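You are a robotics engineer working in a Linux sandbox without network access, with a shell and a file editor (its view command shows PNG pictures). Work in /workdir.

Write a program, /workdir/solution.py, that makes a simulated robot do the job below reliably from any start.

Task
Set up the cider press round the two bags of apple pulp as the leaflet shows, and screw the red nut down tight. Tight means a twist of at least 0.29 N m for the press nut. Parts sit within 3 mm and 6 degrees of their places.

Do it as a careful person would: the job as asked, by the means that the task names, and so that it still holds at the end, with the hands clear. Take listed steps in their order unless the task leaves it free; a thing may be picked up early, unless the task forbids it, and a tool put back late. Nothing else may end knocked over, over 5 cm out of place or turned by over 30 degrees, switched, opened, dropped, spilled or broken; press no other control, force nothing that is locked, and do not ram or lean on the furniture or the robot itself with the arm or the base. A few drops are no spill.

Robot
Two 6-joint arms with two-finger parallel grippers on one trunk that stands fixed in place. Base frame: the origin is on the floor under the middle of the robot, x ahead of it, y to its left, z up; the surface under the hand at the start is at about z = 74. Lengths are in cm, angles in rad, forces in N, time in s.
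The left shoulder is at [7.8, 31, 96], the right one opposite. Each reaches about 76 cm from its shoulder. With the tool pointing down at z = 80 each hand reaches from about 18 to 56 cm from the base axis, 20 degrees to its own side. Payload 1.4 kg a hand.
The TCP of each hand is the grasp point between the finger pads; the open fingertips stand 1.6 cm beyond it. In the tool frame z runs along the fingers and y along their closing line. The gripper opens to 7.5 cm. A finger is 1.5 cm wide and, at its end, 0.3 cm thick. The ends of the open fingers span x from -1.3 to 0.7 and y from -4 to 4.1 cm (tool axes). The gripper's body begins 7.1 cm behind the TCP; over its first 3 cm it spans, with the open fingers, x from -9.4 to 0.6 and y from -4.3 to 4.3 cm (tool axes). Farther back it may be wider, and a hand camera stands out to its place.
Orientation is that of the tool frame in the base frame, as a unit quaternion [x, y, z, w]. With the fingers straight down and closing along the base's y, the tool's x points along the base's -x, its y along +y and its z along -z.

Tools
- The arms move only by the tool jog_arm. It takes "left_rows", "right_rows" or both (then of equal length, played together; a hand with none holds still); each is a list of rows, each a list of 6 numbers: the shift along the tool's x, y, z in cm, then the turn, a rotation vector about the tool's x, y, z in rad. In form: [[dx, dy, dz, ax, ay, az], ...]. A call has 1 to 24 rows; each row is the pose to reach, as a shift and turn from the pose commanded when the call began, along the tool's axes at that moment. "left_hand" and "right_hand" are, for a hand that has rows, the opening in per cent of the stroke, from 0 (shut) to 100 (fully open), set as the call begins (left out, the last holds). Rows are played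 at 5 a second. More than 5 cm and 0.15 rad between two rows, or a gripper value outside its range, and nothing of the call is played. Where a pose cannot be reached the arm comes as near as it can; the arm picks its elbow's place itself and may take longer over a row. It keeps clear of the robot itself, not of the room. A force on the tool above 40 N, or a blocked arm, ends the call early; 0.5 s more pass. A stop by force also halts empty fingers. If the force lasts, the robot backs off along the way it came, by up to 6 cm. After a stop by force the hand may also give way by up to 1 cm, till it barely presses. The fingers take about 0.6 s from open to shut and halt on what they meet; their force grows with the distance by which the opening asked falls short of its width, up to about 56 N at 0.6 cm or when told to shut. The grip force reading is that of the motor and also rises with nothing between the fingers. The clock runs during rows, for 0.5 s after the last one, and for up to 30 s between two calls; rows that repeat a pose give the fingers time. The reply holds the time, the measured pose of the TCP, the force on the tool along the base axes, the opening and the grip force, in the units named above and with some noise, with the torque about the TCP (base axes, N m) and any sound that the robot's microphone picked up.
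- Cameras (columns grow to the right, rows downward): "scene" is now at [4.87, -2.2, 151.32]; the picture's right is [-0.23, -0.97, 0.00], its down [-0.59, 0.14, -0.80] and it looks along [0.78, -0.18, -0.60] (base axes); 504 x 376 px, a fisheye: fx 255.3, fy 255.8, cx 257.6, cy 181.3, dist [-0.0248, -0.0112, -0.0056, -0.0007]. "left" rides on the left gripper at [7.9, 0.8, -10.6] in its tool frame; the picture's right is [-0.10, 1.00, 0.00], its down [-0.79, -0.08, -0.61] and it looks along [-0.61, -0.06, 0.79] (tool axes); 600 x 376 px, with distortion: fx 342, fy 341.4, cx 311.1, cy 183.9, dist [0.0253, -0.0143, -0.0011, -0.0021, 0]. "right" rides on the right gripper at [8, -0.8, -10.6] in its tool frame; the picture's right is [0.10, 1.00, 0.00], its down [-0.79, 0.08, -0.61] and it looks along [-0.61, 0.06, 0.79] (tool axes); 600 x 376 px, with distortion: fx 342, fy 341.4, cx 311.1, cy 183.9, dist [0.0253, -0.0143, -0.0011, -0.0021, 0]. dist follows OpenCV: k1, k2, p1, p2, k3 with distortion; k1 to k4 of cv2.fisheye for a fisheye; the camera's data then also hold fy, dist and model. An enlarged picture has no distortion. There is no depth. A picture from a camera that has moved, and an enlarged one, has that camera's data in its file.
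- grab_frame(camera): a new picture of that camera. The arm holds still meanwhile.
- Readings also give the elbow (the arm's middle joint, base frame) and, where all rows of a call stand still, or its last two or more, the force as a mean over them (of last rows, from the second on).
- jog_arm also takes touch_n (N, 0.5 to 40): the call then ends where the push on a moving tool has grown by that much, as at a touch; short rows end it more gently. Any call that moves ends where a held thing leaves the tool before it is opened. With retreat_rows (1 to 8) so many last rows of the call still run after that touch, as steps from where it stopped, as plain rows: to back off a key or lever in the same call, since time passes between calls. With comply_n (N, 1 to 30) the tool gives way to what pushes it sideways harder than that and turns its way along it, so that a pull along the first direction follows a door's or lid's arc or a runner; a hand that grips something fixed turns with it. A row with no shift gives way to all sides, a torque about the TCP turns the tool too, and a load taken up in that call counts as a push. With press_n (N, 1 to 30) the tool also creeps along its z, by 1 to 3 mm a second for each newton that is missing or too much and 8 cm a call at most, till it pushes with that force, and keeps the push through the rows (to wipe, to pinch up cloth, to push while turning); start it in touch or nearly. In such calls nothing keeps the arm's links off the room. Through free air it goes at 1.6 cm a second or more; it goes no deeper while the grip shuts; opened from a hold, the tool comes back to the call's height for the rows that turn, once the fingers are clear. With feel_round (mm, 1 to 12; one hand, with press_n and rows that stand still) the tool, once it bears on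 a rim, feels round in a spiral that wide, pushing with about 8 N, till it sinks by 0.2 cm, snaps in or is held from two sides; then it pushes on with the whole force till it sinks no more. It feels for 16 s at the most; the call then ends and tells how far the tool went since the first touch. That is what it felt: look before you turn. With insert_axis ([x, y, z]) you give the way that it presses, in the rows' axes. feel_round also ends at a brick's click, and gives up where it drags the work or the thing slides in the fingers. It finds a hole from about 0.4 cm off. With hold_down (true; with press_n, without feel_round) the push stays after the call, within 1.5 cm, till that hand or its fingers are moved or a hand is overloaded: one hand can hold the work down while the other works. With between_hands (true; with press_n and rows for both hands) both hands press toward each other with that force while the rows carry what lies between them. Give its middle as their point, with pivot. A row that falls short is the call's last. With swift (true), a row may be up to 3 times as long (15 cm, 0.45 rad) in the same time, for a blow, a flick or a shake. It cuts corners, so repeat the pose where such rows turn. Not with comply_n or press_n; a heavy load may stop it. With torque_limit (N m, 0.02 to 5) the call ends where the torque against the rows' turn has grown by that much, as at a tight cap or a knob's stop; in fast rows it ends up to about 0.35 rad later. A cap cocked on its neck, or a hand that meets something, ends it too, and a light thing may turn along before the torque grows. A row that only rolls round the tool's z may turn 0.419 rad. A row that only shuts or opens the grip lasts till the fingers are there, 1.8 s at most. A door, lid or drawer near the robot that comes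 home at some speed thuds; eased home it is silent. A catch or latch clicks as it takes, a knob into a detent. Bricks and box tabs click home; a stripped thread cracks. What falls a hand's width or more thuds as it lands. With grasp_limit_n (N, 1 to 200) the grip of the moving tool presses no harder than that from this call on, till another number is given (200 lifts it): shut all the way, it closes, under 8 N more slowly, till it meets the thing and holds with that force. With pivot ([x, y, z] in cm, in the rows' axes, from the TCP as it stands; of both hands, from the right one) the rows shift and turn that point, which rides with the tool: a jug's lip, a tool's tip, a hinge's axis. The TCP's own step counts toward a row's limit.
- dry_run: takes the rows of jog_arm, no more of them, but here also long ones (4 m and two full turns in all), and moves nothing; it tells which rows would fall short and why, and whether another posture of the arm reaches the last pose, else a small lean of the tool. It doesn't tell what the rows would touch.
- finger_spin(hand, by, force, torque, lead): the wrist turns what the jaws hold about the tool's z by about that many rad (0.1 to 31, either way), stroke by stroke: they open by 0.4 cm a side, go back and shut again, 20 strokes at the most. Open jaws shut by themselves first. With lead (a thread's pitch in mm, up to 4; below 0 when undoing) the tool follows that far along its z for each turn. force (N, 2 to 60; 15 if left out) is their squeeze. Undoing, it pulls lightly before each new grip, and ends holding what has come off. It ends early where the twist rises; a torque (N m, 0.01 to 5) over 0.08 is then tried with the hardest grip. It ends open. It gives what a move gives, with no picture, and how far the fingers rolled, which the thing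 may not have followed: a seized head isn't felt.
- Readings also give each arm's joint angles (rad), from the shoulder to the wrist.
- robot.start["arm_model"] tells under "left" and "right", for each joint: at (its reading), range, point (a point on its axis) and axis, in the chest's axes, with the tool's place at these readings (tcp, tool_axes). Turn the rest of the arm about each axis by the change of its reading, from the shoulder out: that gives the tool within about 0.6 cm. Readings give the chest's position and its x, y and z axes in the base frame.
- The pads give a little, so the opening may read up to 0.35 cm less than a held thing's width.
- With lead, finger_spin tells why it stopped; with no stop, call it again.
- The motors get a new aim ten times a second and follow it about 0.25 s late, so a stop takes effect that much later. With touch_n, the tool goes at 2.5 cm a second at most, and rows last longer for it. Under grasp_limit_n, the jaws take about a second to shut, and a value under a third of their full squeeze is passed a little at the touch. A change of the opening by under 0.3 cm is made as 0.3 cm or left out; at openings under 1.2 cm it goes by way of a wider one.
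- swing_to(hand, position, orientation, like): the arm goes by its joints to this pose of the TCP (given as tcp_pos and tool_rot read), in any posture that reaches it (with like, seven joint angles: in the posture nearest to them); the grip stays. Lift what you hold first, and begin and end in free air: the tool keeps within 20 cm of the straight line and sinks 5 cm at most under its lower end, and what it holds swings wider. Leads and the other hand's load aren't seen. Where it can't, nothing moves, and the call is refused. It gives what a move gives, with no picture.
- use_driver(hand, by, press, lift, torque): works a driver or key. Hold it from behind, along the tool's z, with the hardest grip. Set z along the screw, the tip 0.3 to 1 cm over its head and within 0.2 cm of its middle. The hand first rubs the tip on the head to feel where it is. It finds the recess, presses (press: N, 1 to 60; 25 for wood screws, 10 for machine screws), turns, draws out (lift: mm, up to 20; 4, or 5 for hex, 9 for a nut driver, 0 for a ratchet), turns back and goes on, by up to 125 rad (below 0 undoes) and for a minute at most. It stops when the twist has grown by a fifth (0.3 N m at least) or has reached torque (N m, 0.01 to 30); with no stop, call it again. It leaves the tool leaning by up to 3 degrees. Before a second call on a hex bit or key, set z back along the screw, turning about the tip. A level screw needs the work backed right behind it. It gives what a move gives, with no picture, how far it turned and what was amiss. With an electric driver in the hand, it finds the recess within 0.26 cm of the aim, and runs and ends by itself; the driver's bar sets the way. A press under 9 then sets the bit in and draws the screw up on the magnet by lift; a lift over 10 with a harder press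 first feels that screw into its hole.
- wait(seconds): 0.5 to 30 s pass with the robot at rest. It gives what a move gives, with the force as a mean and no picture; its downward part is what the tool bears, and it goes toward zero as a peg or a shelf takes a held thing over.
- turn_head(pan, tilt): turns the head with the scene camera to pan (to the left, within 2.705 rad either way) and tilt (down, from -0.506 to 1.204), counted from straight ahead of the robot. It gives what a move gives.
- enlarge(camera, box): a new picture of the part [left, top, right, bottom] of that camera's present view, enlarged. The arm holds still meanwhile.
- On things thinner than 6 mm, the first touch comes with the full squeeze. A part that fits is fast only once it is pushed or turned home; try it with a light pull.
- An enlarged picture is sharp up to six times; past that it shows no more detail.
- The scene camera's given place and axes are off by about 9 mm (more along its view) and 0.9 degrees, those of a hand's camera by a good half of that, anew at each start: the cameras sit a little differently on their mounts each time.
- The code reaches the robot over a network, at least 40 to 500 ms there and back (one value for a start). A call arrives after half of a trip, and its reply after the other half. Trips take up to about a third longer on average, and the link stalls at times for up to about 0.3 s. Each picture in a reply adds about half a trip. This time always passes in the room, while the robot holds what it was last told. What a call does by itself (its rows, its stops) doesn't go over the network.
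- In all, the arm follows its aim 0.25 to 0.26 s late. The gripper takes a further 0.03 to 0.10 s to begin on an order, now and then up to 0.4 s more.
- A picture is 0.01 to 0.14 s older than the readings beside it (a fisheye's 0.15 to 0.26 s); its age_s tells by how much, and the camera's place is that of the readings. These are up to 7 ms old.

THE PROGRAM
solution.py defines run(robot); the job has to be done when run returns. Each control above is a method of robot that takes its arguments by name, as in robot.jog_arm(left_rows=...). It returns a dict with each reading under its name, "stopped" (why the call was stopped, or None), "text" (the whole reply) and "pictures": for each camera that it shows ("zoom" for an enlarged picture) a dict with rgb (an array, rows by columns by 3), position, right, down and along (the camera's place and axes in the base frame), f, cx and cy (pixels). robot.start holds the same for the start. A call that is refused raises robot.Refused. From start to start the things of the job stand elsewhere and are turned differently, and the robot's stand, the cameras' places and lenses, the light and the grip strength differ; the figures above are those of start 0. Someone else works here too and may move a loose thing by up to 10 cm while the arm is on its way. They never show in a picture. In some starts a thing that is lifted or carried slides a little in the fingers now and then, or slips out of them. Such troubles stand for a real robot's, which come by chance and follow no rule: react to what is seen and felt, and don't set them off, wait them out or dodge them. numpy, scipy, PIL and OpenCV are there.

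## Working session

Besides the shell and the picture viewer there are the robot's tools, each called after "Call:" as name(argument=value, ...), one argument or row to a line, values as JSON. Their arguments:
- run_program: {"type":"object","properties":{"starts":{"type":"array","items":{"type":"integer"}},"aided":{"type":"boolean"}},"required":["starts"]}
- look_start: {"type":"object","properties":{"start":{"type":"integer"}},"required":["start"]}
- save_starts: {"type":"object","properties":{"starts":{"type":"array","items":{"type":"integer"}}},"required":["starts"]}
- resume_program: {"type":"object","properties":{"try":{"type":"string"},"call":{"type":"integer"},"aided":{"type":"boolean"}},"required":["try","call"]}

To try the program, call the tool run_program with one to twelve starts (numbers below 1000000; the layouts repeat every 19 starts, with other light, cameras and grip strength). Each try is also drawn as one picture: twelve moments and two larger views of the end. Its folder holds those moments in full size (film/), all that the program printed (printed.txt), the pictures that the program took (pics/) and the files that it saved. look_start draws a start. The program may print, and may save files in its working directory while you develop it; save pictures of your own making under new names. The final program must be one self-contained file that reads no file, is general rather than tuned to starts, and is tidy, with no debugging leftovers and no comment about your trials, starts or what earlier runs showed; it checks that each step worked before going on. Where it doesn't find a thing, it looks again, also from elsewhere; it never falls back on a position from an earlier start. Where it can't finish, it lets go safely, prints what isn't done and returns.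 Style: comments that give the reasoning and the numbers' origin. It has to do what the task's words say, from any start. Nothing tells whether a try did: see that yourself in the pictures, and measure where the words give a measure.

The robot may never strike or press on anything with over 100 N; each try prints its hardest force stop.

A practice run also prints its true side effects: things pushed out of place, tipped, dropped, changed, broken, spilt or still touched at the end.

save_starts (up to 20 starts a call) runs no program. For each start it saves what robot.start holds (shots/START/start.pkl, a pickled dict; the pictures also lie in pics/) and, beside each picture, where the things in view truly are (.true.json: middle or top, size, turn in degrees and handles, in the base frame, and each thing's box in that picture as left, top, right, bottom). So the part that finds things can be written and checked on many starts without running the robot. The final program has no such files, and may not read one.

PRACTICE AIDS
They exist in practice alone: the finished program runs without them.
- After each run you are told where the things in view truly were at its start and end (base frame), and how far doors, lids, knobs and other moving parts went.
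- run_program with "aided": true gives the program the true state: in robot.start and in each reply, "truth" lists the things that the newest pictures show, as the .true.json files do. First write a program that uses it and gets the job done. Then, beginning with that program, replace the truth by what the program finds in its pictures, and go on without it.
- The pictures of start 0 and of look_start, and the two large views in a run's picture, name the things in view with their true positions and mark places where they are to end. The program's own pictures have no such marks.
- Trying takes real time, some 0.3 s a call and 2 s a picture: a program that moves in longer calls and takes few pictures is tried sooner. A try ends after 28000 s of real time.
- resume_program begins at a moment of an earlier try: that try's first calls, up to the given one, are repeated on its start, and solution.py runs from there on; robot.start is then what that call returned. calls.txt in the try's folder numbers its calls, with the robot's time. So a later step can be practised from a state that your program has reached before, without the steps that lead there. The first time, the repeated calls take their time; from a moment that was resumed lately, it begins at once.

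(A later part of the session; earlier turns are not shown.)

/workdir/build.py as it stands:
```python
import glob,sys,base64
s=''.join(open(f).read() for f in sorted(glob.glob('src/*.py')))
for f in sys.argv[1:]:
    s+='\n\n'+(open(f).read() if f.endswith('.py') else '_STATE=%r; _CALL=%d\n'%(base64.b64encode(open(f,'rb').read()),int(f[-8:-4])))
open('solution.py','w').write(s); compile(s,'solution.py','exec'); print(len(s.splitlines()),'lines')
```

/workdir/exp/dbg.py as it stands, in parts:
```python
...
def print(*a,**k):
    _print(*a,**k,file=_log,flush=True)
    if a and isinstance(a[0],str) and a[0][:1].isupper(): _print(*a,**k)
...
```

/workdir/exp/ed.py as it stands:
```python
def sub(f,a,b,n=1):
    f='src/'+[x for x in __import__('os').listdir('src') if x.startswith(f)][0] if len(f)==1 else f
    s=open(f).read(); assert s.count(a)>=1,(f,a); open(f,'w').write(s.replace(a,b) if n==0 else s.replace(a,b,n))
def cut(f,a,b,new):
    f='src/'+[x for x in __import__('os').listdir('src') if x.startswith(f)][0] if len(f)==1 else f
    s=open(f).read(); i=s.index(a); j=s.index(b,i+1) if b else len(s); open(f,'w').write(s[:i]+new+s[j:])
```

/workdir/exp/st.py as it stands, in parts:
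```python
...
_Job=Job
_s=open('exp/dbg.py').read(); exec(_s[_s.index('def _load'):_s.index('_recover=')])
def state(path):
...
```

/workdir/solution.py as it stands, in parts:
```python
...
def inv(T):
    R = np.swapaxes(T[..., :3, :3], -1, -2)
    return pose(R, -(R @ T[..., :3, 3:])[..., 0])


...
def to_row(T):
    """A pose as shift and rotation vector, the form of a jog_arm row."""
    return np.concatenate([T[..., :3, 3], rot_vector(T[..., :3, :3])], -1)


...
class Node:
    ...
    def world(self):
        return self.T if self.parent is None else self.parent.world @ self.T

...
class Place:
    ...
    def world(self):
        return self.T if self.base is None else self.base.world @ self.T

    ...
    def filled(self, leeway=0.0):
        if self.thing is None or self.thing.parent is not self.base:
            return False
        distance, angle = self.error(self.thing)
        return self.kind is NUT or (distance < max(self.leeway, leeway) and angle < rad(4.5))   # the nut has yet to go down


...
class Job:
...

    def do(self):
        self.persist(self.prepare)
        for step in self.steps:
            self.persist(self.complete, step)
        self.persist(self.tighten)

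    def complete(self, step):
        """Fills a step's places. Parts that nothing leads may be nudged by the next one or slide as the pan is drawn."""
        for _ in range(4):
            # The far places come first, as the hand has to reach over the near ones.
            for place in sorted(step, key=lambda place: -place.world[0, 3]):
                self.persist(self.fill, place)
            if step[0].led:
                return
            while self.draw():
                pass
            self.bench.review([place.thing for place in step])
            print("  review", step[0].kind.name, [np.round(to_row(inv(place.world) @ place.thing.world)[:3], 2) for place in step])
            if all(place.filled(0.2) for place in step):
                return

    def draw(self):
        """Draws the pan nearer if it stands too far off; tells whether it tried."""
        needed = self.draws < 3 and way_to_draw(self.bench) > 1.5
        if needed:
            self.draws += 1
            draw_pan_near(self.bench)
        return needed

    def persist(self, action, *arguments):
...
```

Call:
run_program(
  starts=[108,110,113,100,96,97,99,102],
  aided=true,
)

```text
start 108: the program ran to its end; ended at 106 s after 40 calls; force stops 0; side effects: none; picture: runs/033_start108/film.png
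truly, at the start (base frame, cm): press pan middle [51.7, -15.6, 83.8], turned -94.0 degrees; oak stave middle [44.2, 18.3, 78.9], turned -123.0 degrees; oak stave middle [48.6, 17.1, 78.9], turned -55.0 degrees; oak stave middle [51.9, 14.8, 78.9], turned -90.0 degrees; oak stave middle [37.4, 19.1, 78.9], turned -83.0 degrees; oak stave middle [76.8, 1.7, 78.5], turned 57.0 degrees; oak stave middle [39.9, 7.8, 78.9], turned -90.0 degrees; oak stave middle [45.9, 7.8, 78.9], turned -90.0 degrees; oak stave middle [49.7, 7.2, 78.9], turned 106.0 degrees; oak stave middle [57.9, 7.8, 78.9], turned -90.0 degrees; oak stave middle [61.5, 8.7, 78.9], turned 69.0 degrees; basket hoop middle [59.3, -47.5, 75.3], turned -90.0 degrees; pulp bag middle [59.4, 24.8, 77.6], turned 0.0 degrees; half board middle [46.6, -50.2, 76.1], turned -90.0 degrees; press block middle [39.5, -36.0, 75.9], turned 0.0 degrees; pulp bag middle [44.4, 24.7, 77.6], turned 0.0 degrees
truly, at the end (base frame, cm): press pan middle [51.7, -15.6, 83.8], turned -94.0 degrees; oak stave middle [44.2, 18.3, 78.9], turned -123.0 degrees; oak stave middle [48.6, 17.1, 78.9], turned -55.0 degrees; oak stave middle [51.9, 14.8, 78.9], turned -90.0 degrees; oak stave middle [37.4, 19.1, 78.9], turned -83.0 degrees; oak stave middle [76.8, 1.7, 78.5], turned 57.0 degrees; oak stave middle [39.9, 7.8, 78.9], turned -90.0 degrees; oak stave middle [45.9, 7.8, 78.9], turned -90.0 degrees; oak stave middle [49.7, 7.2, 78.9], turned 106.0 degrees; oak stave middle [57.9, 7.8, 78.9], turned -90.0 degrees; oak stave middle [61.5, 8.7, 78.9], turned 69.0 degrees; basket hoop middle [59.3, -47.5, 75.3], turned -90.0 degrees; pulp bag middle [59.4, 24.8, 77.6], turned 0.0 degrees; half board middle [46.6, -50.2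, 76.1], turned -90.0 degrees; press block middle [39.5, -36.0, 75.9], turned 0.0 degrees; pulp bag middle [44.4, 24.7, 77.6], turned 0.0 degrees
Crash Traceback (most recent call last):
  File "solution.py", line 2733, in run
    try: _run(robot)
         ~~~~^^^^^^^
  File "solution.py", line 2628, in run
    job.do()
    ~~~~~~^^
  File "solution.py", line 2500, in do
    self.persist(self.complete, step)
    ~~~~~~~~~~~~^^^^^^^^^^^^^^^^^^^^^
  File "solution.py", line 2724, in _p
    if not(a and a[0].thing):
                 ^^^^^^^^^^
AttributeError: 'list' object has no attribute 'thing'

End calls 40 real 747 cpu 418

start 110: the program ran to its end; ended at 102 s after 38 calls; force stops 0; side effects: none; picture: runs/033_start110/film.png
truly, at the start (base frame, cm): press pan middle [42.1, -7.8, 83.8], turned 86.0 degrees; oak stave middle [33.0, 35.5, 75.9], turned 160.0 degrees; oak stave middle [31.5, 18.0, 78.9], turned -90.0 degrees; oak stave middle [35.6, 20.2, 78.9], turned -108.0 degrees; oak stave middle [43.4, 22.1, 78.9], turned 124.0 degrees; oak stave middle [49.5, 18.0, 78.9], turned -90.0 degrees; oak stave middle [25.5, 11.0, 78.9], turned -90.0 degrees; oak stave middle [40.0, 13.9, 78.9], turned 114.0 degrees; oak stave middle [35.6, 14.6, 78.9], turned 151.0 degrees; oak stave middle [43.5, 11.0, 78.9], turned -90.0 degrees; oak stave middle [52.7, 14.6, 78.9], turned -91.0 degrees; basket hoop middle [44.3, -42.5, 75.3], turned -90.0 degrees; pulp bag middle [45.0, 28.0, 77.6], turned 0.0 degrees; half board middle [31.6, -45.2, 76.1], turned -90.0 degrees; press block middle [24.5, -31.0, 75.9], turned 0.0 degrees; pulp bag middle [30.0, 28.0, 77.6], turned 0.0 degrees
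truly, at the end (base frame, cm): press pan middle [42.1, -7.8, 83.8], turned 86.0 degrees; oak stave middle [33.0, 35.5, 75.9], turned 160.0 degrees; oak stave middle [31.5, 18.0, 78.9], turned -90.0 degrees; oak stave middle [35.6, 20.2, 78.9], turned -108.0 degrees; oak stave middle [43.4, 22.1, 78.9], turned 124.0 degrees; oak stave middle [49.5, 18.0, 78.9], turned -90.0 degrees; oak stave middle [25.5, 11.0, 78.9], turned -90.0 degrees; oak stave middle [40.0, 13.9, 78.9], turned 114.0 degrees; oak stave middle [35.6, 14.6, 78.9], turned 151.0 degrees; oak stave middle [43.5, 11.0, 78.9], turned -90.0 degrees; oak stave middle [52.7, 14.6, 78.9], turned -91.0 degrees; basket hoop middle [44.3, -42.5, 75.3], turned -90.0 degrees; pulp bag middle [45.0, 28.0, 77.6], turned 0.0 degrees; half board middle [31.6, -45.2, 76.1], turned -90.0 degrees; press block middle [24.5, -31.0, 75.9], turned 0.0 degrees; pulp bag middle [30.0, 28.0, 77.6], turned 0.0 degrees
Crash Traceback (most recent call last):
  File "solution.py", line 2733, in run
    try: _run(robot)
         ~~~~^^^^^^^
  File "solution.py", line 2628, in run
    job.do()
    ~~~~~~^^
  File "solution.py", line 2500, in do
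    self.persist(self.complete, step)
    ~~~~~~~~~~~~^^^^^^^^^^^^^^^^^^^^^
  File "solution.py", line 2724, in _p
    if not(a and a[0].thing):
                 ^^^^^^^^^^
AttributeError: 'list' object has no attribute 'thing'

End calls 38 real 489 cpu 151

start 113: the program ran to its end; ended at 97 s after 34 calls; force stops 0; side effects: none; picture: runs/033_start113/film.png
truly, at the start (base frame, cm): press pan middle [32.2, -8.5, 83.8], turned -87.0 degrees; oak stave middle [20.4, 22.3, 78.9], turned 59.0 degrees; oak stave middle [26.5, 18.0, 78.9], turned -90.0 degrees; oak stave middle [29.9, 20.0, 78.9], turned -70.0 degrees; oak stave middle [37.2, 22.7, 78.9], turned 160.0 degrees; oak stave middle [44.5, 18.0, 78.9], turned -90.0 degrees; oak stave middle [20.5, 11.0, 78.9], turned -90.0 degrees; oak stave middle [26.5, 11.0, 78.9], turned -90.0 degrees; oak stave middle [23.6, 12.2, 78.9], turned 98.0 degrees; oak stave middle [38.5, 11.0, 78.9], turned -90.0 degrees; oak stave middle [46.9, 13.3, 78.9], turned -30.0 degrees; basket hoop middle [39.3, -42.5, 75.3], turned -90.0 degrees; pulp bag middle [40.0, 28.0, 77.6], turned 0.0 degrees; half board middle [26.6, -45.2, 76.1], turned -90.0 degrees; press block middle [19.5, -31.0, 75.9], turned 0.0 degrees; pulp bag middle [25.0, 28.0, 77.6], turned 0.0 degrees
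truly, at the end (base frame, cm): press pan middle [32.2, -8.5, 83.8], turned -87.0 degrees; oak stave middle [20.4, 22.3, 78.9], turned 59.0 degrees; oak stave middle [26.5, 18.0, 78.9], turned -90.0 degrees; oak stave middle [29.9, 20.0, 78.9], turned -70.0 degrees; oak stave middle [37.2, 22.7, 78.9], turned 160.0 degrees; oak stave middle [44.5, 18.0, 78.9], turned -90.0 degrees; oak stave middle [20.5, 11.0, 78.9], turned -90.0 degrees; oak stave middle [26.5, 11.0, 78.9], turned -90.0 degrees; oak stave middle [23.6, 12.2, 78.9], turned 98.0 degrees; oak stave middle [38.5, 11.0, 78.9], turned -90.0 degrees; oak stave middle [46.9, 13.3, 78.9], turned -30.0 degrees; basket hoop middle [39.3, -42.5, 75.3], turned -90.0 degrees; pulp bag middle [40.0, 28.0, 77.6], turned 0.0 degrees; half board middle [26.6, -45.2, 76.1], turned -90.0 degrees; press block middle [19.5, -31.0, 75.9], turned 0.0 degrees; pulp bag middle [25.0, 28.0, 77.6], turned 0.0 degrees
Crash Traceback (most recent call last):
  File "solution.py", line 2733, in run
    try: _run(robot)
         ~~~~^^^^^^^
  File "solution.py", line 2628, in run
    job.do()
    ~~~~~~^^
  File "solution.py", line 2500, in do
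    self.persist(self.complete, step)
    ~~~~~~~~~~~~^^^^^^^^^^^^^^^^^^^^^
  File "solution.py", line 2724, in _p
    if not(a and a[0].thing):
                 ^^^^^^^^^^
AttributeError: 'list' object has no attribute 'thing'

End calls 34 real 277 cpu 54

start 100: the program ran to its end; ended at 93 s after 38 calls; force stops 0; side effects: none; picture: runs/033_start100/film.png
truly, at the start (base frame, cm): press pan middle [57.0, -8.4, 83.8], turned 88.0 degrees; oak stave middle [38.6, 19.8, 78.9], turned -98.0 degrees; oak stave middle [42.5, 15.9, 78.9], turned 67.0 degrees; oak stave middle [52.0, 23.0, 78.9], turned 3.0 degrees; oak stave middle [46.9, 35.9, 78.5], turned 177.0 degrees; oak stave middle [67.6, 15.1, 78.9], turned 73.0 degrees; oak stave middle [40.5, 11.0, 78.9], turned -90.0 degrees; oak stave middle [46.5, 11.0, 78.9], turned -90.0 degrees; oak stave middle [52.5, 11.0, 78.9], turned -90.0 degrees; oak stave middle [49.9, 13.8, 78.9], turned 93.0 degrees; oak stave middle [64.5, 11.0, 78.9], turned -90.0 degrees; basket hoop middle [59.3, -42.5, 75.3], turned -90.0 degrees; pulp bag middle [61.8, 27.6, 77.6], turned -53.0 degrees; half board middle [46.6, -45.2, 76.1], turned -90.0 degrees; press block middle [39.5, -31.0, 75.9], turned 0.0 degrees; pulp bag middle [45.0, 28.0, 77.6], turned 0.0 degrees
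truly, at the end (base frame, cm): press pan middle [57.0, -8.4, 83.8], turned 88.0 degrees; oak stave middle [38.6, 19.8, 78.9], turned -98.0 degrees; oak stave middle [42.5, 15.9, 78.9], turned 67.0 degrees; oak stave middle [52.0, 23.0, 78.9], turned 3.0 degrees; oak stave middle [46.9, 35.9, 78.5], turned 177.0 degrees; oak stave middle [67.6, 15.1, 78.9], turned 73.0 degrees; oak stave middle [40.5, 11.0, 78.9], turned -90.0 degrees; oak stave middle [46.5, 11.0, 78.9], turned -90.0 degrees; oak stave middle [52.5, 11.0, 78.9], turned -90.0 degrees; oak stave middle [49.9, 13.8, 78.9], turned 93.0 degrees; oak stave middle [64.5, 11.0, 78.9], turned -90.0 degrees; basket hoop middle [59.3, -42.5, 75.3], turned -90.0 degrees; pulp bag middle [61.8, 27.6, 77.6], turned -53.0 degrees; half board middle [46.6, -45.2, 76.1], turned -90.0 degrees; press block middle [39.5, -31.0, 75.9], turned 0.0 degrees; pulp bag middle [45.0, 28.0, 77.6], turned 0.0 degrees
Crash Traceback (most recent call last):
  File "solution.py", line 2733, in run
    try: _run(robot)
         ~~~~^^^^^^^
  File "solution.py", line 2628, in run
    job.do()
    ~~~~~~^^
  File "solution.py", line 2500, in do
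    self.persist(self.complete, step)
    ~~~~~~~~~~~~^^^^^^^^^^^^^^^^^^^^^
  File "solution.py", line 2724, in _p
    if not(a and a[0].thing):
                 ^^^^^^^^^^
AttributeError: 'list' object has no attribute 'thing'

End calls 38 real 510 cpu 170

start 96: the program ran to its end; ended at 98 s after 37 calls; force stops 0; side effects: none; picture: runs/033_start96/film.png
truly, at the start (base frame, cm): press pan middle [47.8, -0.2, 83.8], turned -89.0 degrees; oak stave middle [48.9, 32.0, 78.9], turned -158.0 degrees; oak stave middle [38.1, 27.7, 78.9], turned 122.0 degrees; oak stave middle [44.7, 27.5, 78.9], turned 109.0 degrees; oak stave middle [53.3, 27.2, 78.9], turned -92.0 degrees; oak stave middle [59.3, 26.9, 78.9], turned -92.0 degrees; oak stave middle [35.0, 20.8, 78.9], turned -92.0 degrees; oak stave middle [43.4, 18.5, 78.9], turned -104.0 degrees; oak stave middle [38.7, 22.6, 78.9], turned -133.0 degrees; oak stave middle [53.0, 20.2, 78.9], turned -92.0 degrees; oak stave middle [55.7, 22.1, 78.9], turned 85.0 degrees; basket hoop middle [54.3, -32.5, 75.3], turned -90.0 degrees; pulp bag middle [55.2, 37.1, 77.6], turned -2.0 degrees; half board middle [41.6, -35.2, 76.1], turned -90.0 degrees; press block middle [34.5, -21.0, 75.9], turned 0.0 degrees; pulp bag middle [38.5, 39.7, 77.6], turned -169.0 degrees
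truly, at the end (base frame, cm): press pan middle [47.8, -0.2, 83.8], turned -89.0 degrees; oak stave middle [48.9, 32.0, 78.9], turned -158.0 degrees; oak stave middle [38.1, 27.7, 78.9], turned 122.0 degrees; oak stave middle [44.7, 27.5, 78.9], turned 109.0 degrees; oak stave middle [53.3, 27.2, 78.9], turned -92.0 degrees; oak stave middle [59.3, 26.9, 78.9], turned -92.0 degrees; oak stave middle [35.0, 20.8, 78.9], turned -92.0 degrees; oak stave middle [43.4, 18.5, 78.9], turned -104.0 degrees; oak stave middle [38.7, 22.6, 78.9], turned -133.0 degrees; oak stave middle [53.0, 20.2, 78.9], turned -92.0 degrees; oak stave middle [55.7, 22.1, 78.9], turned 85.0 degrees; basket hoop middle [54.3, -32.5, 75.3], turned -90.0 degrees; pulp bag middle [55.2, 37.1, 77.6], turned -2.0 degrees; half board middle [41.6, -35.2, 76.1], turned -90.0 degrees; press block middle [34.5, -21.0, 75.9], turned 0.0 degrees; pulp bag middle [38.5, 39.7, 77.6], turned -169.0 degrees
Crash Traceback (most recent call last):
  File "solution.py", line 2733, in run
    try: _run(robot)
         ~~~~^^^^^^^
  File "solution.py", line 2628, in run
    job.do()
    ~~~~~~^^
  File "solution.py", line 2500, in do
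    self.persist(self.complete, step)
    ~~~~~~~~~~~~^^^^^^^^^^^^^^^^^^^^^
  File "solution.py", line 2724, in _p
    if not(a and a[0].thing):
                 ^^^^^^^^^^
AttributeError: 'list' object has no attribute 'thing'

End calls 37 real 487 cpu 155

start 97: the program ran to its end; ended at 101 s after 34 calls; force stops 0; side effects: none; picture: runs/033_start97/film.png
truly, at the start (base frame, cm): press pan middle [38.1, -14.0, 83.8], turned -94.0 degrees; oak stave middle [23.1, 12.0, 78.9], turned 67.0 degrees; oak stave middle [31.5, 13.0, 78.9], turned -90.0 degrees; oak stave middle [37.5, 13.0, 78.9], turned -90.0 degrees; oak stave middle [40.8, 14.5, 78.9], turned -117.0 degrees; oak stave middle [55.4, -3.7, 78.5], turned 66.0 degrees; oak stave middle [25.5, 6.0, 78.9], turned -90.0 degrees; oak stave middle [28.9, 3.6, 78.9], turned 58.0 degrees; oak stave middle [40.7, 3.6, 78.9], turned 81.0 degrees; oak stave middle [43.5, 6.0, 78.9], turned -90.0 degrees; oak stave middle [47.6, 3.7, 78.9], turned 118.0 degrees; basket hoop middle [44.3, -47.5, 75.3], turned -90.0 degrees; pulp bag middle [45.0, 23.0, 77.6], turned 0.0 degrees; half board middle [31.6, -50.2, 76.1], turned -90.0 degrees; press block middle [24.5, -36.0, 75.9], turned 0.0 degrees; pulp bag middle [31.4, 23.1, 77.6], turned -55.0 degrees
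truly, at the end (base frame, cm): press pan middle [38.1, -14.0, 83.8], turned -94.0 degrees; oak stave middle [23.1, 12.0, 78.9], turned 67.0 degrees; oak stave middle [31.5, 13.0, 78.9], turned -90.0 degrees; oak stave middle [37.5, 13.0, 78.9], turned -90.0 degrees; oak stave middle [40.8, 14.5, 78.9], turned -117.0 degrees; oak stave middle [55.4, -3.7, 78.5], turned 66.0 degrees; oak stave middle [25.5, 6.0, 78.9], turned -90.0 degrees; oak stave middle [28.9, 3.6, 78.9], turned 58.0 degrees; oak stave middle [40.7, 3.6, 78.9], turned 81.0 degrees; oak stave middle [43.5, 6.0, 78.9], turned -90.0 degrees; oak stave middle [47.6, 3.7, 78.9], turned 118.0 degrees; basket hoop middle [44.3, -47.5, 75.3], turned -90.0 degrees; pulp bag middle [45.0, 23.0, 77.6], turned 0.0 degrees; half board middle [31.6, -50.2, 76.1], turned -90.0 degrees; press block middle [24.5, -36.0, 75.9], turned 0.0 degrees; pulp bag middle [31.4, 23.1, 77.6], turned -55.0 degrees
Crash Traceback (most recent call last):
  File "solution.py", line 2733, in run
    try: _run(robot)
         ~~~~^^^^^^^
  File "solution.py", line 2628, in run
    job.do()
    ~~~~~~^^
  File "solution.py", line 2500, in do
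    self.persist(self.complete, step)
    ~~~~~~~~~~~~^^^^^^^^^^^^^^^^^^^^^
  File "solution.py", line 2724, in _p
    if not(a and a[0].thing):
                 ^^^^^^^^^^
AttributeError: 'list' object has no attribute 'thing'

End calls 34 real 278 cpu 57

start 99: the program ran to its end; ended at 94 s after 37 calls; force stops 0; side effects: none; picture: runs/033_start99/film.png
truly, at the start (base frame, cm): press pan middle [37.0, -4.5, 83.8], turned -90.0 degrees; oak stave middle [35.2, 34.0, 78.9], turned -93.0 degrees; oak stave middle [22.2, 20.7, 78.9], turned 83.0 degrees; oak stave middle [34.1, 29.3, 78.9], turned -163.0 degrees; oak stave middle [42.2, 19.9, 78.9], turned 8.0 degrees; oak stave middle [46.7, 22.7, 78.9], turned -99.0 degrees; oak stave middle [25.5, 16.0, 78.9], turned -90.0 degrees; oak stave middle [33.4, 18.6, 78.9], turned 135.0 degrees; oak stave middle [37.5, 16.0, 78.9], turned -90.0 degrees; oak stave middle [43.5, 16.0, 78.9], turned -90.0 degrees; oak stave middle [55.6, 6.5, 78.5], turned 25.0 degrees; basket hoop middle [44.3, -37.5, 75.3], turned -90.0 degrees; pulp bag middle [44.7, 35.4, 77.6], turned -30.0 degrees; half board middle [31.6, -40.2, 76.1], turned -90.0 degrees; press block middle [24.5, -26.0, 75.9], turned 0.0 degrees; pulp bag middle [25.0, 32.4, 77.6], turned 76.0 degrees
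truly, at the end (base frame, cm): press pan middle [37.0, -4.5, 83.8], turned -90.0 degrees; oak stave middle [35.2, 34.0, 78.9], turned -93.0 degrees; oak stave middle [22.2, 20.7, 78.9], turned 83.0 degrees; oak stave middle [34.1, 29.3, 78.9], turned -163.0 degrees; oak stave middle [42.2, 19.9, 78.9], turned 8.0 degrees; oak stave middle [46.7, 22.7, 78.9], turned -99.0 degrees; oak stave middle [25.5, 16.0, 78.9], turned -90.0 degrees; oak stave middle [33.4, 18.6, 78.9], turned 135.0 degrees; oak stave middle [37.5, 16.0, 78.9], turned -90.0 degrees; oak stave middle [43.5, 16.0, 78.9], turned -90.0 degrees; oak stave middle [55.6, 6.5, 78.5], turned 25.0 degrees; basket hoop middle [44.3, -37.5, 75.3], turned -90.0 degrees; pulp bag middle [44.7, 35.4, 77.6], turned -30.0 degrees; half board middle [31.6, -40.2, 76.1], turned -90.0 degrees; press block middle [24.5, -26.0, 75.9], turned 0.0 degrees; pulp bag middle [25.0, 32.4, 77.6], turned 76.0 degrees
Crash Traceback (most recent call last):
  File "solution.py", line 2733, in run
    try: _run(robot)
         ~~~~^^^^^^^
  File "solution.py", line 2628, in run
    job.do()
    ~~~~~~^^
  File "solution.py", line 2500, in do
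    self.persist(self.complete, step)
    ~~~~~~~~~~~~^^^^^^^^^^^^^^^^^^^^^
  File "solution.py", line 2724, in _p
    if not(a and a[0].thing):
                 ^^^^^^^^^^
AttributeError: 'list' object has no attribute 'thing'

End calls 37 real 273 cpu 54

start 102: the program ran to its end; ended at 94 s after 37 calls; force stops 0; side effects: none; picture: runs/033_start102/film.png
truly, at the start (base frame, cm): press pan middle [46.0, -14.6, 83.8], turned -88.0 degrees; oak stave middle [50.1, 30.4, 78.5], turned -176.0 degrees; oak stave middle [41.5, 13.0, 78.9], turned -90.0 degrees; oak stave middle [50.2, 13.6, 78.9], turned -81.0 degrees; oak stave middle [53.5, 13.0, 78.9], turned -90.0 degrees; oak stave middle [66.1, -2.9, 78.5], turned -91.0 degrees; oak stave middle [32.8, 5.5, 78.9], turned 131.0 degrees; oak stave middle [41.5, 6.0, 78.9], turned -90.0 degrees; oak stave middle [46.9, 9.4, 78.9], turned -175.0 degrees; oak stave middle [53.5, 6.0, 78.9], turned -90.0 degrees; oak stave middle [62.4, 12.6, 78.9], turned -71.0 degrees; basket hoop middle [54.3, -47.5, 75.3], turned -90.0 degrees; pulp bag middle [55.0, 23.0, 77.6], turned 0.0 degrees; half board middle [41.6, -50.2, 76.1], turned -90.0 degrees; press block middle [34.5, -36.0, 75.9], turned 0.0 degrees; pulp bag middle [42.0, 23.7, 77.6], turned 0.0 degrees
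truly, at the end (base frame, cm): press pan middle [46.0, -14.6, 83.8], turned -88.0 degrees; oak stave middle [50.1, 30.4, 78.5], turned -176.0 degrees; oak stave middle [41.5, 13.0, 78.9], turned -90.0 degrees; oak stave middle [50.2, 13.6, 78.9], turned -81.0 degrees; oak stave middle [53.5, 13.0, 78.9], turned -90.0 degrees; oak stave middle [66.1, -2.9, 78.5], turned -91.0 degrees; oak stave middle [32.8, 5.5, 78.9], turned 131.0 degrees; oak stave middle [41.5, 6.0, 78.9], turned -90.0 degrees; oak stave middle [46.9, 9.4, 78.9], turned -175.0 degrees; oak stave middle [53.5, 6.0, 78.9], turned -90.0 degrees; oak stave middle [62.4, 12.6, 78.9], turned -71.0 degrees; basket hoop middle [54.3, -47.5, 75.3], turned -90.0 degrees; pulp bag middle [55.0, 23.0, 77.6], turned 0.0 degrees; half board middle [41.6, -50.2, 76.1], turned -90.0 degrees; press block middle [34.5, -36.0, 75.9], turned 0.0 degrees; pulp bag middle [42.0, 23.7, 77.6], turned 0.0 degrees
Crash Traceback (most recent call last):
  File "solution.py", line 2733, in run
    try: _run(robot)
         ~~~~^^^^^^^
  File "solution.py", line 2628, in run
    job.do()
    ~~~~~~^^
  File "solution.py", line 2500, in do
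    self.persist(self.complete, step)
    ~~~~~~~~~~~~^^^^^^^^^^^^^^^^^^^^^
  File "solution.py", line 2724, in _p
    if not(a and a[0].thing):
                 ^^^^^^^^^^
AttributeError: 'list' object has no attribute 'thing'

End calls 37 real 272 cpu 57
```

```bash
cd /workdir; export OMP_NUM_THREADS=1 OPENBLAS_NUM_THREADS=1; cat > /tmp/e7.py <<'EOF'
exec(open('exp/ed.py').read())
cut('i','''    def do(self):''','''    def draw(''','''    def do(self):
        self.persist(self.prepare)
        for step in self.steps:
            for _ in range(4):
                # The far places come first, as the hand has to reach over the near ones.
                for place in sorted(step, key=lambda place: -place.world[0, 3]):
                    self.persist(self.fill, place)
                if step[0].led or self.persist(self.review, step):
                    break
        self.persist(self.tighten)

    def review(self, step):
        """Whether a step's parts still sit well: one may have nudged another, or slid as the pan was drawn."""
        while self.draw():
            pass
        self.bench.review([place.thing for place in step if place.thing.parent])
        print("  review", step[0].kind.name, [np.round(to_row(inv(place.world) @ place.thing.world)[:3], 2) for place in step])
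        return all(place.filled(0.2) for place in step)

''')
sub('exp/dbg.py','''    if not(a and a[0].thing):''','''    if not(a and (type(a[0]) is list or a[0].thing)):''')
EOF
python3 /tmp/e7.py; python3 build.py exp/dbg.py; rm -rf data/src_033 runs/033_*; cp -r src data/src_034; cat > exp/undef.py <<'EOF'
import ast,builtins,symtable,sys
src=open('solution.py').read(); top=symtable.symtable(src,'s','exec'); G={s.get_name() for s in top.get_symbols() if s.is_assigned() or s.is_imported() or s.is_namespace()}; used=set()
def walk(t):
    for s in t.get_symbols():
        if s.is_referenced() and (s.is_global() or t is top):
            used.add(s.get_name())
            if s.get_name() not in G and not hasattr(builtins,s.get_name()): print('undefined',s.get_name(),'in',t.get_name())
        if t.get_type()=='function' and s.is_local() and not s.is_referenced() and not s.is_free() and s.get_name() not in ('_','self') and not any(s.get_name() in c.get_identifiers() for c in t.get_children()): print('unused local',s.get_name(),'in',t.get_name())
    for c in t.get_children(): walk(c)
walk(top); print('unused',G-used)
T=ast.parse(src); attrs={n.attr for n in ast.walk(T) if isinstance(n,ast.Attribute)}
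print('unused methods',[f.name for c in ast.walk(T) if isinstance(c,ast.ClassDef) for f in c.body if isinstance(f,ast.FunctionDef) and f.name not in attrs and f.name[0]!='_'])
EOF
python3 exp/undef.py
```

```text
2739 lines
unused local R in _edge
unused local .0 in genexpr
unused local .0 in genexpr
unused local .0 in genexpr
unused local .0 in genexpr
unused local depth in in_picture
unused local .0 in genexpr
unused local .0 in genexpr
unused local means in refine
unused local covariance in refine
unused local kind in places
unused local x in places
unused local y in places
unused local z in places
unused local way_in in places
unused local options in places
unused local .0 in genexpr
unused local .0 in genexpr
unused local .0 in genexpr
unused local .0 in genexpr
unused local .0 in genexpr
unused local node in lambda
unused local .0 in genexpr
unused local feet in find_fence
unused local .0 in genexpr
unused local .0 in genexpr
unused local along in follow
unused local at in follow
unused local elbow in clearance
unused local forearm in clearance
unused local target in rate
unused local square in pad_share
unused local widths in pad_share
unused local spots in pad_share
unused local closing in pad_share
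unused local .0 in genexpr
unused local .0 in genexpr
unused local .0 in genexpr
unused local .0 in genexpr
unused local .0 in genexpr
unused local .0 in genexpr
unused local .0 in genexpr
unused local .0 in genexpr
unused local ignored in obstacles
unused local .0 in genexpr
unused local .0 in genexpr
unused local .0 in genexpr
unused local .0 in genexpr
unused local kind in loose
unused local eye in look
unused local things in outlines
unused local .0 in genexpr
unused local bodies in choose
unused local args in note
unused local turn in peer
unused local pitch in peer
unused local roll in peer
unused local heading in peer
unused local width in fit_mount
unused local askew in withdraw
unused local square in check_hold
unused local .0 in genexpr
unused local bodies in genexpr
unused local .0 in genexpr
unused local .0 in genexpr
unused local .0 in genexpr
unused local .0 in genexpr
unused local bodies in _note
unused local w in lambda
unused local bench in lambda
unused local thing in lambda
unused local r in lambda
unused local bench in lambda
unused local arm in lambda
unused local .0 in genexpr
unused local R in _dump
unused local s in persistent_id
unused local s in persistent_load
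unused local .0 in genexpr
undefined _CALL in run
unused local s in lambda
unused local r in lambda
unused local .0 in genexpr
unused {'UPSIDE_DOWN', '_', 'finger_shape'}
unused methods ['persistent_id', 'persistent_load']
```

Call:
run_program(
  starts=[108,110,113,100,96,97,99,102],
  aided=true,
)

```text
start 108: the program ran to its end; ended at 858 s after 290 calls; force stops 0; side effects: none; picture: runs/034_start108/film.png
truly, at the start (base frame, cm): press pan middle [51.7, -15.6, 83.8], turned -94.0 degrees; oak stave middle [44.2, 18.3, 78.9], turned -123.0 degrees; oak stave middle [48.6, 17.1, 78.9], turned -55.0 degrees; oak stave middle [51.9, 14.8, 78.9], turned -90.0 degrees; oak stave middle [37.4, 19.1, 78.9], turned -83.0 degrees; oak stave middle [76.8, 1.7, 78.5], turned 57.0 degrees; oak stave middle [39.9, 7.8, 78.9], turned -90.0 degrees; oak stave middle [45.9, 7.8, 78.9], turned -90.0 degrees; oak stave middle [49.7, 7.2, 78.9], turned 106.0 degrees; oak stave middle [57.9, 7.8, 78.9], turned -90.0 degrees; oak stave middle [61.5, 8.7, 78.9], turned 69.0 degrees; basket hoop middle [59.3, -47.5, 75.3], turned -90.0 degrees; pulp bag middle [59.4, 24.8, 77.6], turned 0.0 degrees; half board middle [46.6, -50.2, 76.1], turned -90.0 degrees; press block middle [39.5, -36.0, 75.9], turned 0.0 degrees; pulp bag middle [44.4, 24.7, 77.6], turned 0.0 degrees
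truly, at the end (base frame, cm): press pan middle [44.8, -15.1, 83.8], turned -95.0 degrees; oak stave middle [44.2, 18.3, 78.9], turned -123.0 degrees; oak stave middle [48.6, 17.1, 78.9], turned -55.0 degrees; oak stave middle [51.9, 14.8, 78.9], turned -90.0 degrees; oak stave middle [37.4, 19.1, 78.9], turned -83.0 degrees; oak stave middle [76.8, 1.7, 78.5], turned 57.0 degrees; oak stave middle [39.9, 7.8, 78.9], turned -90.0 degrees; oak stave middle [45.9, 7.8, 78.9], turned -90.0 degrees; oak stave middle [49.6, 7.5, 78.9], turned 105.0 degrees; oak stave middle [57.9, 7.8, 78.9], turned -90.0 degrees; oak stave middle [61.5, 8.7, 78.9], turned 69.0 degrees; basket hoop middle [59.3, -47.5, 75.3], turned -90.0 degrees; pulp bag middle [51.6, 1.7, 77.4], turned -10.0 degrees; half board middle [46.6, -50.2, 76.1], turned -90.0 degrees; press block middle [39.5, -36.0, 75.9], turned 0.0 degrees; pulp bag middle [48.3, -15.4, 80.6], turned -93.0 degrees
Trouble: the left arm was stopped: stopped in row 16 (left hand): the held thing left the tool; the commanded pose is now the measured one
Trouble: the bag isn't where it was seen
Trouble: the bag isn't where it was seen
Trouble: no hand can bring a bag to its place
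Trouble: no hand can bring a bag to its place
Trouble: no hand can bring a bag to its place
Trouble: no hand can bring a bag to its place
Giving up: no hand can bring a bag to its place
Not done: 1 x bag not in place; 10 x stave not in place; 1 x hoop not in place; 2 x half board not in place; 2 x block not in place; 1 x drilled block not in place; 1 x washer not in place; 1 x nut not in place; the nut isn't tight
Off: ba0.11
End calls 290 real 3609 cpu 2139

start 110: the program ran to its end; ended at 3947 s after 2044 calls; force stops 0; side effects: none; picture: runs/034_start110/film.png
truly, at the start (base frame, cm): press pan middle [42.1, -7.8, 83.8], turned 86.0 degrees; oak stave middle [33.0, 35.5, 75.9], turned 160.0 degrees; oak stave middle [31.5, 18.0, 78.9], turned -90.0 degrees; oak stave middle [35.6, 20.2, 78.9], turned -108.0 degrees; oak stave middle [43.4, 22.1, 78.9], turned 124.0 degrees; oak stave middle [49.5, 18.0, 78.9], turned -90.0 degrees; oak stave middle [25.5, 11.0, 78.9], turned -90.0 degrees; oak stave middle [40.0, 13.9, 78.9], turned 114.0 degrees; oak stave middle [35.6, 14.6, 78.9], turned 151.0 degrees; oak stave middle [43.5, 11.0, 78.9], turned -90.0 degrees; oak stave middle [52.7, 14.6, 78.9], turned -91.0 degrees; basket hoop middle [44.3, -42.5, 75.3], turned -90.0 degrees; pulp bag middle [45.0, 28.0, 77.6], turned 0.0 degrees; half board middle [31.6, -45.2, 76.1], turned -90.0 degrees; press block middle [24.5, -31.0, 75.9], turned 0.0 degrees; pulp bag middle [30.0, 28.0, 77.6], turned 0.0 degrees
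truly, at the end (base frame, cm): press pan middle [42.1, -7.8, 83.8], turned 85.0 degrees; oak stave middle [36.8, -3.1, 81.8], turned -131.0 degrees; oak stave middle [36.0, -11.4, 81.8], turned -59.0 degrees; oak stave middle [44.8, -1.3, 81.8], turned -23.0 degrees; oak stave middle [35.0, -7.3, 81.8], turned 86.0 degrees; oak stave middle [43.7, -14.6, 81.8], turned -167.0 degrees; oak stave middle [40.5, -0.8, 81.8], turned 13.0 degrees; basket hoop middle [42.1, -7.7, 85.7], turned -26.0 degrees; half board middle [45.6, -8.0, 85.5], turned -95.0 degrees; press block middle [41.8, -10.7, 86.9], turned -94.0 degrees; half board middle [38.5, -7.5, 85.5], turned 85.0 degrees; press block middle [42.4, -4.9, 86.9], turned 85.0 degrees; cross block middle [42.1, -7.8, 89.5], turned 86.0 degrees; thrust washer middle [42.1, -7.8, 91.1], turned -4.0 degrees; press nut middle [42.1, -7.8, 93.0], turned -38.0 degrees; oven tray middle [37.5, -38.5, 74.8], turned -90.0 degrees
Trouble: the bag isn't where it was seen
Trouble: the stave doesn't go down into its place
Trouble: the stave didn't stay where it was put
The press is set up and the nut is tight.
Off: ba0.20 ba0.27 ho0.10 ha0.11 bl0.12 ha0.07 bl0.12
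End calls 2044 real 6434 cpu 958

start 113: the program ran to its end; ended at 3242 s after 1744 calls; force stops 0; side effects: none; picture: runs/034_start113/film.png
truly, at the start (base frame, cm): press pan middle [32.2, -8.5, 83.8], turned -87.0 degrees; oak stave middle [20.4, 22.3, 78.9], turned 59.0 degrees; oak stave middle [26.5, 18.0, 78.9], turned -90.0 degrees; oak stave middle [29.9, 20.0, 78.9], turned -70.0 degrees; oak stave middle [37.2, 22.7, 78.9], turned 160.0 degrees; oak stave middle [44.5, 18.0, 78.9], turned -90.0 degrees; oak stave middle [20.5, 11.0, 78.9], turned -90.0 degrees; oak stave middle [26.5, 11.0, 78.9], turned -90.0 degrees; oak stave middle [23.6, 12.2, 78.9], turned 98.0 degrees; oak stave middle [38.5, 11.0, 78.9], turned -90.0 degrees; oak stave middle [46.9, 13.3, 78.9], turned -30.0 degrees; basket hoop middle [39.3, -42.5, 75.3], turned -90.0 degrees; pulp bag middle [40.0, 28.0, 77.6], turned 0.0 degrees; half board middle [26.6, -45.2, 76.1], turned -90.0 degrees; press block middle [19.5, -31.0, 75.9], turned 0.0 degrees; pulp bag middle [25.0, 28.0, 77.6], turned 0.0 degrees
truly, at the end (base frame, cm): press pan middle [32.2, -8.5, 83.8], turned -88.0 degrees; oak stave middle [30.4, -15.4, 81.8], turned 164.0 degrees; oak stave middle [26.3, -4.6, 81.8], turned -123.0 degrees; oak stave middle [34.6, -15.2, 81.8], turned -160.0 degrees; oak stave middle [25.1, -8.9, 81.8], turned -88.0 degrees; oak stave middle [34.1, -1.7, 81.8], turned -16.0 degrees; basket hoop middle [32.1, -8.6, 85.7], turned -78.0 degrees; half board middle [35.6, -8.6, 85.5], turned -88.0 degrees; press block middle [32.0, -5.7, 86.9], turned -88.0 degrees; half board middle [28.6, -8.7, 85.5], turned 94.0 degrees; press block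 middle [32.3, -11.3, 86.9], turned 91.0 degrees; cross block middle [32.2, -8.5, 89.5], turned 92.0 degrees; thrust washer middle [32.2, -8.6, 91.1], turned -57.0 degrees; press nut middle [32.2, -8.5, 93.0], turned 5.0 degrees; oven tray middle [32.6, -38.5, 74.8], turned -90.0 degrees; oven tray middle [32.5, 20.5, 75.0], turned -90.0 degrees
Trouble: the fingers didn't close on the washer
The press is set up and the nut is tight.
Off: ba0.28 ba0.10 ho0.14 ha0.26 ha0.10 bl0.10 bl0.00 dr0.00
End calls 1744 real 5076 cpu 419

start 100: the program ran to its end; ended at 2725 s after 1644 calls; force stops 0; side effects: none; picture: runs/034_start100/film.png
truly, at the start (base frame, cm): press pan middle [57.0, -8.4, 83.8], turned 88.0 degrees; oak stave middle [38.6, 19.8, 78.9], turned -98.0 degrees; oak stave middle [42.5, 15.9, 78.9], turned 67.0 degrees; oak stave middle [52.0, 23.0, 78.9], turned 3.0 degrees; oak stave middle [46.9, 35.9, 78.5], turned 177.0 degrees; oak stave middle [67.6, 15.1, 78.9], turned 73.0 degrees; oak stave middle [40.5, 11.0, 78.9], turned -90.0 degrees; oak stave middle [46.5, 11.0, 78.9], turned -90.0 degrees; oak stave middle [52.5, 11.0, 78.9], turned -90.0 degrees; oak stave middle [49.9, 13.8, 78.9], turned 93.0 degrees; oak stave middle [64.5, 11.0, 78.9], turned -90.0 degrees; basket hoop middle [59.3, -42.5, 75.3], turned -90.0 degrees; pulp bag middle [61.8, 27.6, 77.6], turned -53.0 degrees; half board middle [46.6, -45.2, 76.1], turned -90.0 degrees; press block middle [39.5, -31.0, 75.9], turned 0.0 degrees; pulp bag middle [45.0, 28.0, 77.6], turned 0.0 degrees
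truly, at the end (base frame, cm): press pan middle [45.7, -9.6, 83.8], turned 84.0 degrees; oak stave middle [47.2, -16.5, 81.8], turned -168.0 degrees; oak stave middle [38.7, -8.9, 81.8], turned -96.0 degrees; oak stave middle [39.6, -13.2, 81.8], turned 120.0 degrees; oak stave middle [40.4, -4.8, 81.8], turned 48.0 degrees; basket hoop middle [45.8, -9.7, 85.7], turned -25.0 degrees; half board middle [42.1, -9.3, 85.5], turned 84.0 degrees; press block middle [45.3, -12.4, 86.9], turned 84.0 degrees; half board middle [49.3, -9.9, 85.5], turned -96.0 degrees; press block middle [46.0, -6.9, 86.9], turned 84.0 degrees; cross block middle [45.7, -9.7, 89.5], turned 84.0 degrees; thrust washer middle [45.7, -9.7, 91.1], turned 12.0 degrees; press nut middle [45.7, -9.6, 93.0], turned 32.0 degrees; oven tray middle [52.5, -38.5, 74.8], turned -90.0 degrees
Not done: 1 x bag not in place
Off: ba0.13 ba0.05 ho0.14 ha0.11 bl0.11 ha0.11 bl0.08 dr0.10
End calls 1644 real 4521 cpu 543

start 96: the program ran to its end; ended at 3402 s after 1893 calls; force stops 0; side effects: none; picture: runs/034_start96/film.png
truly, at the start (base frame, cm): press pan middle [47.8, -0.2, 83.8], turned -89.0 degrees; oak stave middle [48.9, 32.0, 78.9], turned -158.0 degrees; oak stave middle [38.1, 27.7, 78.9], turned 122.0 degrees; oak stave middle [44.7, 27.5, 78.9], turned 109.0 degrees; oak stave middle [53.3, 27.2, 78.9], turned -92.0 degrees; oak stave middle [59.3, 26.9, 78.9], turned -92.0 degrees; oak stave middle [35.0, 20.8, 78.9], turned -92.0 degrees; oak stave middle [43.4, 18.5, 78.9], turned -104.0 degrees; oak stave middle [38.7, 22.6, 78.9], turned -133.0 degrees; oak stave middle [53.0, 20.2, 78.9], turned -92.0 degrees; oak stave middle [55.7, 22.1,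 78.9], turned 85.0 degrees; basket hoop middle [54.3, -32.5, 75.3], turned -90.0 degrees; pulp bag middle [55.2, 37.1, 77.6], turned -2.0 degrees; half board middle [41.6, -35.2, 76.1], turned -90.0 degrees; press block middle [34.5, -21.0, 75.9], turned 0.0 degrees; pulp bag middle [38.5, 39.7, 77.6], turned -169.0 degrees
truly, at the end (base frame, cm): press pan middle [45.9, -0.2, 83.8], turned -87.0 degrees; oak stave middle [47.7, 6.6, 81.8], turned 165.0 degrees; oak stave middle [40.0, 3.6, 81.8], turned 57.0 degrees; oak stave middle [38.8, -0.6, 81.8], turned -86.0 degrees; oak stave middle [43.4, 6.4, 81.8], turned -159.0 degrees; oak stave middle [48.5, -6.8, 81.8], turned -159.0 degrees; oak stave middle [44.1, -7.0, 81.8], turned -15.0 degrees; oak stave middle [40.4, -4.6, 81.8], turned 129.0 degrees; basket hoop middle [45.9, -0.3, 85.7], turned -98.0 degrees; half board middle [49.3, 0.0, 85.5], turned -89.0 degrees; press block middle [46.1, -3.0, 86.9], turned -86.0 degrees; pulp bag middle [49.3, -0.1, 80.5], turned -88.0 degrees; half board middle [42.4, -0.4, 85.5], turned 93.0 degrees; press block middle [45.8, 2.7, 86.9], turned 93.0 degrees; cross block middle [45.8, -0.2, 89.5], turned 93.0 degrees; thrust washer middle [46.0, -0.2, 91.1], turned -18.0 degrees
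Trouble: the half board isn't where it was seen
The press is set up and the nut is tight.
Off: ba0.08 ba0.10 ho0.10 ha0.14 bl0.05 ha0.04 bl0.11 dr0.10
End calls 1893 real 5469 cpu 573

start 97: the program ran to its end; ended at 3256 s after 1592 calls; force stops 0; side effects: none; picture: runs/034_start97/film.png
truly, at the start (base frame, cm): press pan middle [38.1, -14.0, 83.8], turned -94.0 degrees; oak stave middle [23.1, 12.0, 78.9], turned 67.0 degrees; oak stave middle [31.5, 13.0, 78.9], turned -90.0 degrees; oak stave middle [37.5, 13.0, 78.9], turned -90.0 degrees; oak stave middle [40.8, 14.5, 78.9], turned -117.0 degrees; oak stave middle [55.4, -3.7, 78.5], turned 66.0 degrees; oak stave middle [25.5, 6.0, 78.9], turned -90.0 degrees; oak stave middle [28.9, 3.6, 78.9], turned 58.0 degrees; oak stave middle [40.7, 3.6, 78.9], turned 81.0 degrees; oak stave middle [43.5, 6.0, 78.9], turned -90.0 degrees; oak stave middle [47.6, 3.7, 78.9], turned 118.0 degrees; basket hoop middle [44.3, -47.5, 75.3], turned -90.0 degrees; pulp bag middle [45.0, 23.0, 77.6], turned 0.0 degrees; half board middle [31.6, -50.2, 76.1], turned -90.0 degrees; press block middle [24.5, -36.0, 75.9], turned 0.0 degrees; pulp bag middle [31.4, 23.1, 77.6], turned -55.0 degrees
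truly, at the end (base frame, cm): press pan middle [38.2, -14.0, 83.8], turned -94.0 degrees; oak stave middle [40.9, -7.4, 81.8], turned 158.0 degrees; oak stave middle [35.5, -20.5, 81.8], turned 158.0 degrees; oak stave middle [32.7, -9.4, 81.8], turned 50.0 degrees; oak stave middle [39.9, -20.8, 81.8], turned -166.0 degrees; oak stave middle [31.1, -13.5, 81.8], turned 86.0 degrees; basket hoop middle [38.2, -14.0, 85.7], turned -105.0 degrees; half board middle [34.5, -13.7, 85.5], turned 87.0 degrees; press block middle [38.0, -16.9, 86.9], turned 86.0 degrees; half board middle [41.6, -14.3, 85.5], turned -94.0 degrees; press block middle [38.5, -11.2, 86.9], turned 86.0 degrees; cross block middle [38.1, -14.1, 89.5], turned 86.0 degrees; thrust washer middle [38.1, -13.9, 91.1], turned 16.0 degrees; press nut middle [38.2, -14.0, 93.0], turned 1.0 degrees; oven tray middle [37.5, -43.5, 74.8], turned -90.0 degrees; oven tray middle [37.5, 15.5, 75.0], turned -90.0 degrees
The press is set up and the nut is tight.
Off: ba0.11 ba0.20 ho0.00 ha0.18 bl0.11 ha0.14 bl0.10 dr0.14
End calls 1592 real 4897 cpu 376

start 99: the program ran to its end; ended at 2874 s after 1647 calls; force stops 0; side effects: none; picture: runs/034_start99/film.png
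truly, at the start (base frame, cm): press pan middle [37.0, -4.5, 83.8], turned -90.0 degrees; oak stave middle [35.2, 34.0, 78.9], turned -93.0 degrees; oak stave middle [22.2, 20.7, 78.9], turned 83.0 degrees; oak stave middle [34.1, 29.3, 78.9], turned -163.0 degrees; oak stave middle [42.2, 19.9, 78.9], turned 8.0 degrees; oak stave middle [46.7, 22.7, 78.9], turned -99.0 degrees; oak stave middle [25.5, 16.0, 78.9], turned -90.0 degrees; oak stave middle [33.4, 18.6, 78.9], turned 135.0 degrees; oak stave middle [37.5, 16.0, 78.9], turned -90.0 degrees; oak stave middle [43.5, 16.0, 78.9], turned -90.0 degrees; oak stave middle [55.6, 6.5, 78.5], turned 25.0 degrees; basket hoop middle [44.3, -37.5, 75.3], turned -90.0 degrees; pulp bag middle [44.7, 35.4, 77.6], turned -30.0 degrees; half board middle [31.6, -40.2, 76.1], turned -90.0 degrees; press block middle [24.5, -26.0, 75.9], turned 0.0 degrees; pulp bag middle [25.0, 32.4, 77.6], turned 76.0 degrees
truly, at the end (base frame, cm): press pan middle [37.0, -4.5, 83.8], turned -90.0 degrees; oak stave middle [31.4, -0.3, 81.8], turned 53.0 degrees; oak stave middle [39.2, -11.3, 81.8], turned 18.0 degrees; oak stave middle [39.3, 2.3, 81.8], turned -18.0 degrees; oak stave middle [34.9, -11.2, 81.8], turned 162.0 degrees; oak stave middle [30.0, -4.5, 81.8], turned -91.0 degrees; basket hoop middle [36.9, -4.6, 85.7], turned -18.0 degrees; half board middle [40.4, -4.6, 85.5], turned -90.0 degrees; press block middle [37.0, -7.3, 86.9], turned -91.0 degrees; half board middle [33.4, -4.6, 85.5], turned 90.0 degrees; press block middle [37.0, -1.7, 86.9], turned 90.0 degrees; cross block middle [36.9, -4.5, 89.5], turned 90.0 degrees; thrust washer middle [37.0, -4.5, 91.1], turned -22.0 degrees; press nut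 middle [37.0, -4.5, 93.0], turned -32.0 degrees; oven tray middle [37.5, -33.5, 74.8], turned -90.0 degrees; oven tray middle [37.5, 25.5, 75.0], turned -90.0 degrees
The press is set up and the nut is tight.
Off: ba0.10 ba0.10 ho0.14 ha0.17 bl0.00 ha0.12 bl0.00 dr0.10 wa0.00
End calls 1647 real 4574 cpu 449

start 102: the program ran to its end; ended at 2702 s after 1589 calls; force stops 0; side effects: none; picture: runs/034_start102/film.png
truly, at the start (base frame, cm): press pan middle [46.0, -14.6, 83.8], turned -88.0 degrees; oak stave middle [50.1, 30.4, 78.5], turned -176.0 degrees; oak stave middle [41.5, 13.0, 78.9], turned -90.0 degrees; oak stave middle [50.2, 13.6, 78.9], turned -81.0 degrees; oak stave middle [53.5, 13.0, 78.9], turned -90.0 degrees; oak stave middle [66.1, -2.9, 78.5], turned -91.0 degrees; oak stave middle [32.8, 5.5, 78.9], turned 131.0 degrees; oak stave middle [41.5, 6.0, 78.9], turned -90.0 degrees; oak stave middle [46.9, 9.4, 78.9], turned -175.0 degrees; oak stave middle [53.5, 6.0, 78.9], turned -90.0 degrees; oak stave middle [62.4, 12.6, 78.9], turned -71.0 degrees; basket hoop middle [54.3, -47.5, 75.3], turned -90.0 degrees; pulp bag middle [55.0, 23.0, 77.6], turned 0.0 degrees; half board middle [41.6, -50.2, 76.1], turned -90.0 degrees; press block middle [34.5, -36.0, 75.9], turned 0.0 degrees; pulp bag middle [42.0, 23.7, 77.6], turned 0.0 degrees
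truly, at the end (base frame, cm): press pan middle [46.0, -14.6, 83.8], turned -88.0 degrees; oak stave middle [44.0, -21.4, 81.8], turned 164.0 degrees; oak stave middle [48.4, -21.3, 81.8], turned -161.0 degrees; oak stave middle [51.9, -18.5, 81.8], turned -124.0 degrees; oak stave middle [38.9, -14.9, 81.8], turned -88.0 degrees; oak stave middle [53.1, -14.3, 81.8], turned 92.0 degrees; oak stave middle [51.6, -10.2, 81.8], turned -52.0 degrees; oak stave middle [43.6, -7.9, 81.8], turned -160.0 degrees; oak stave middle [40.1, -10.6, 81.8], turned -124.0 degrees; oak stave middle [40.4, -18.9, 81.8], turned -51.0 degrees; basket hoop middle [46.0, -14.6, 85.7], turned -59.0 degrees; pulp bag middle [42.9, -14.6, 80.5], turned 91.0 degrees; half board middle [42.4, -14.6, 85.5], turned 91.0 degrees; press block middle [45.9, -11.7, 86.9], turned 93.0 degrees; pulp bag middle [49.5, -14.5, 80.5], turned -87.0 degrees; half board middle [49.5, -14.4, 85.5], turned -88.0 degrees
The press is set up and the nut is tight.
Off: ba0.10 ba0.32 ho0.00 ha0.14 bl0.10
End calls 1589 real 4334 cpu 347
```

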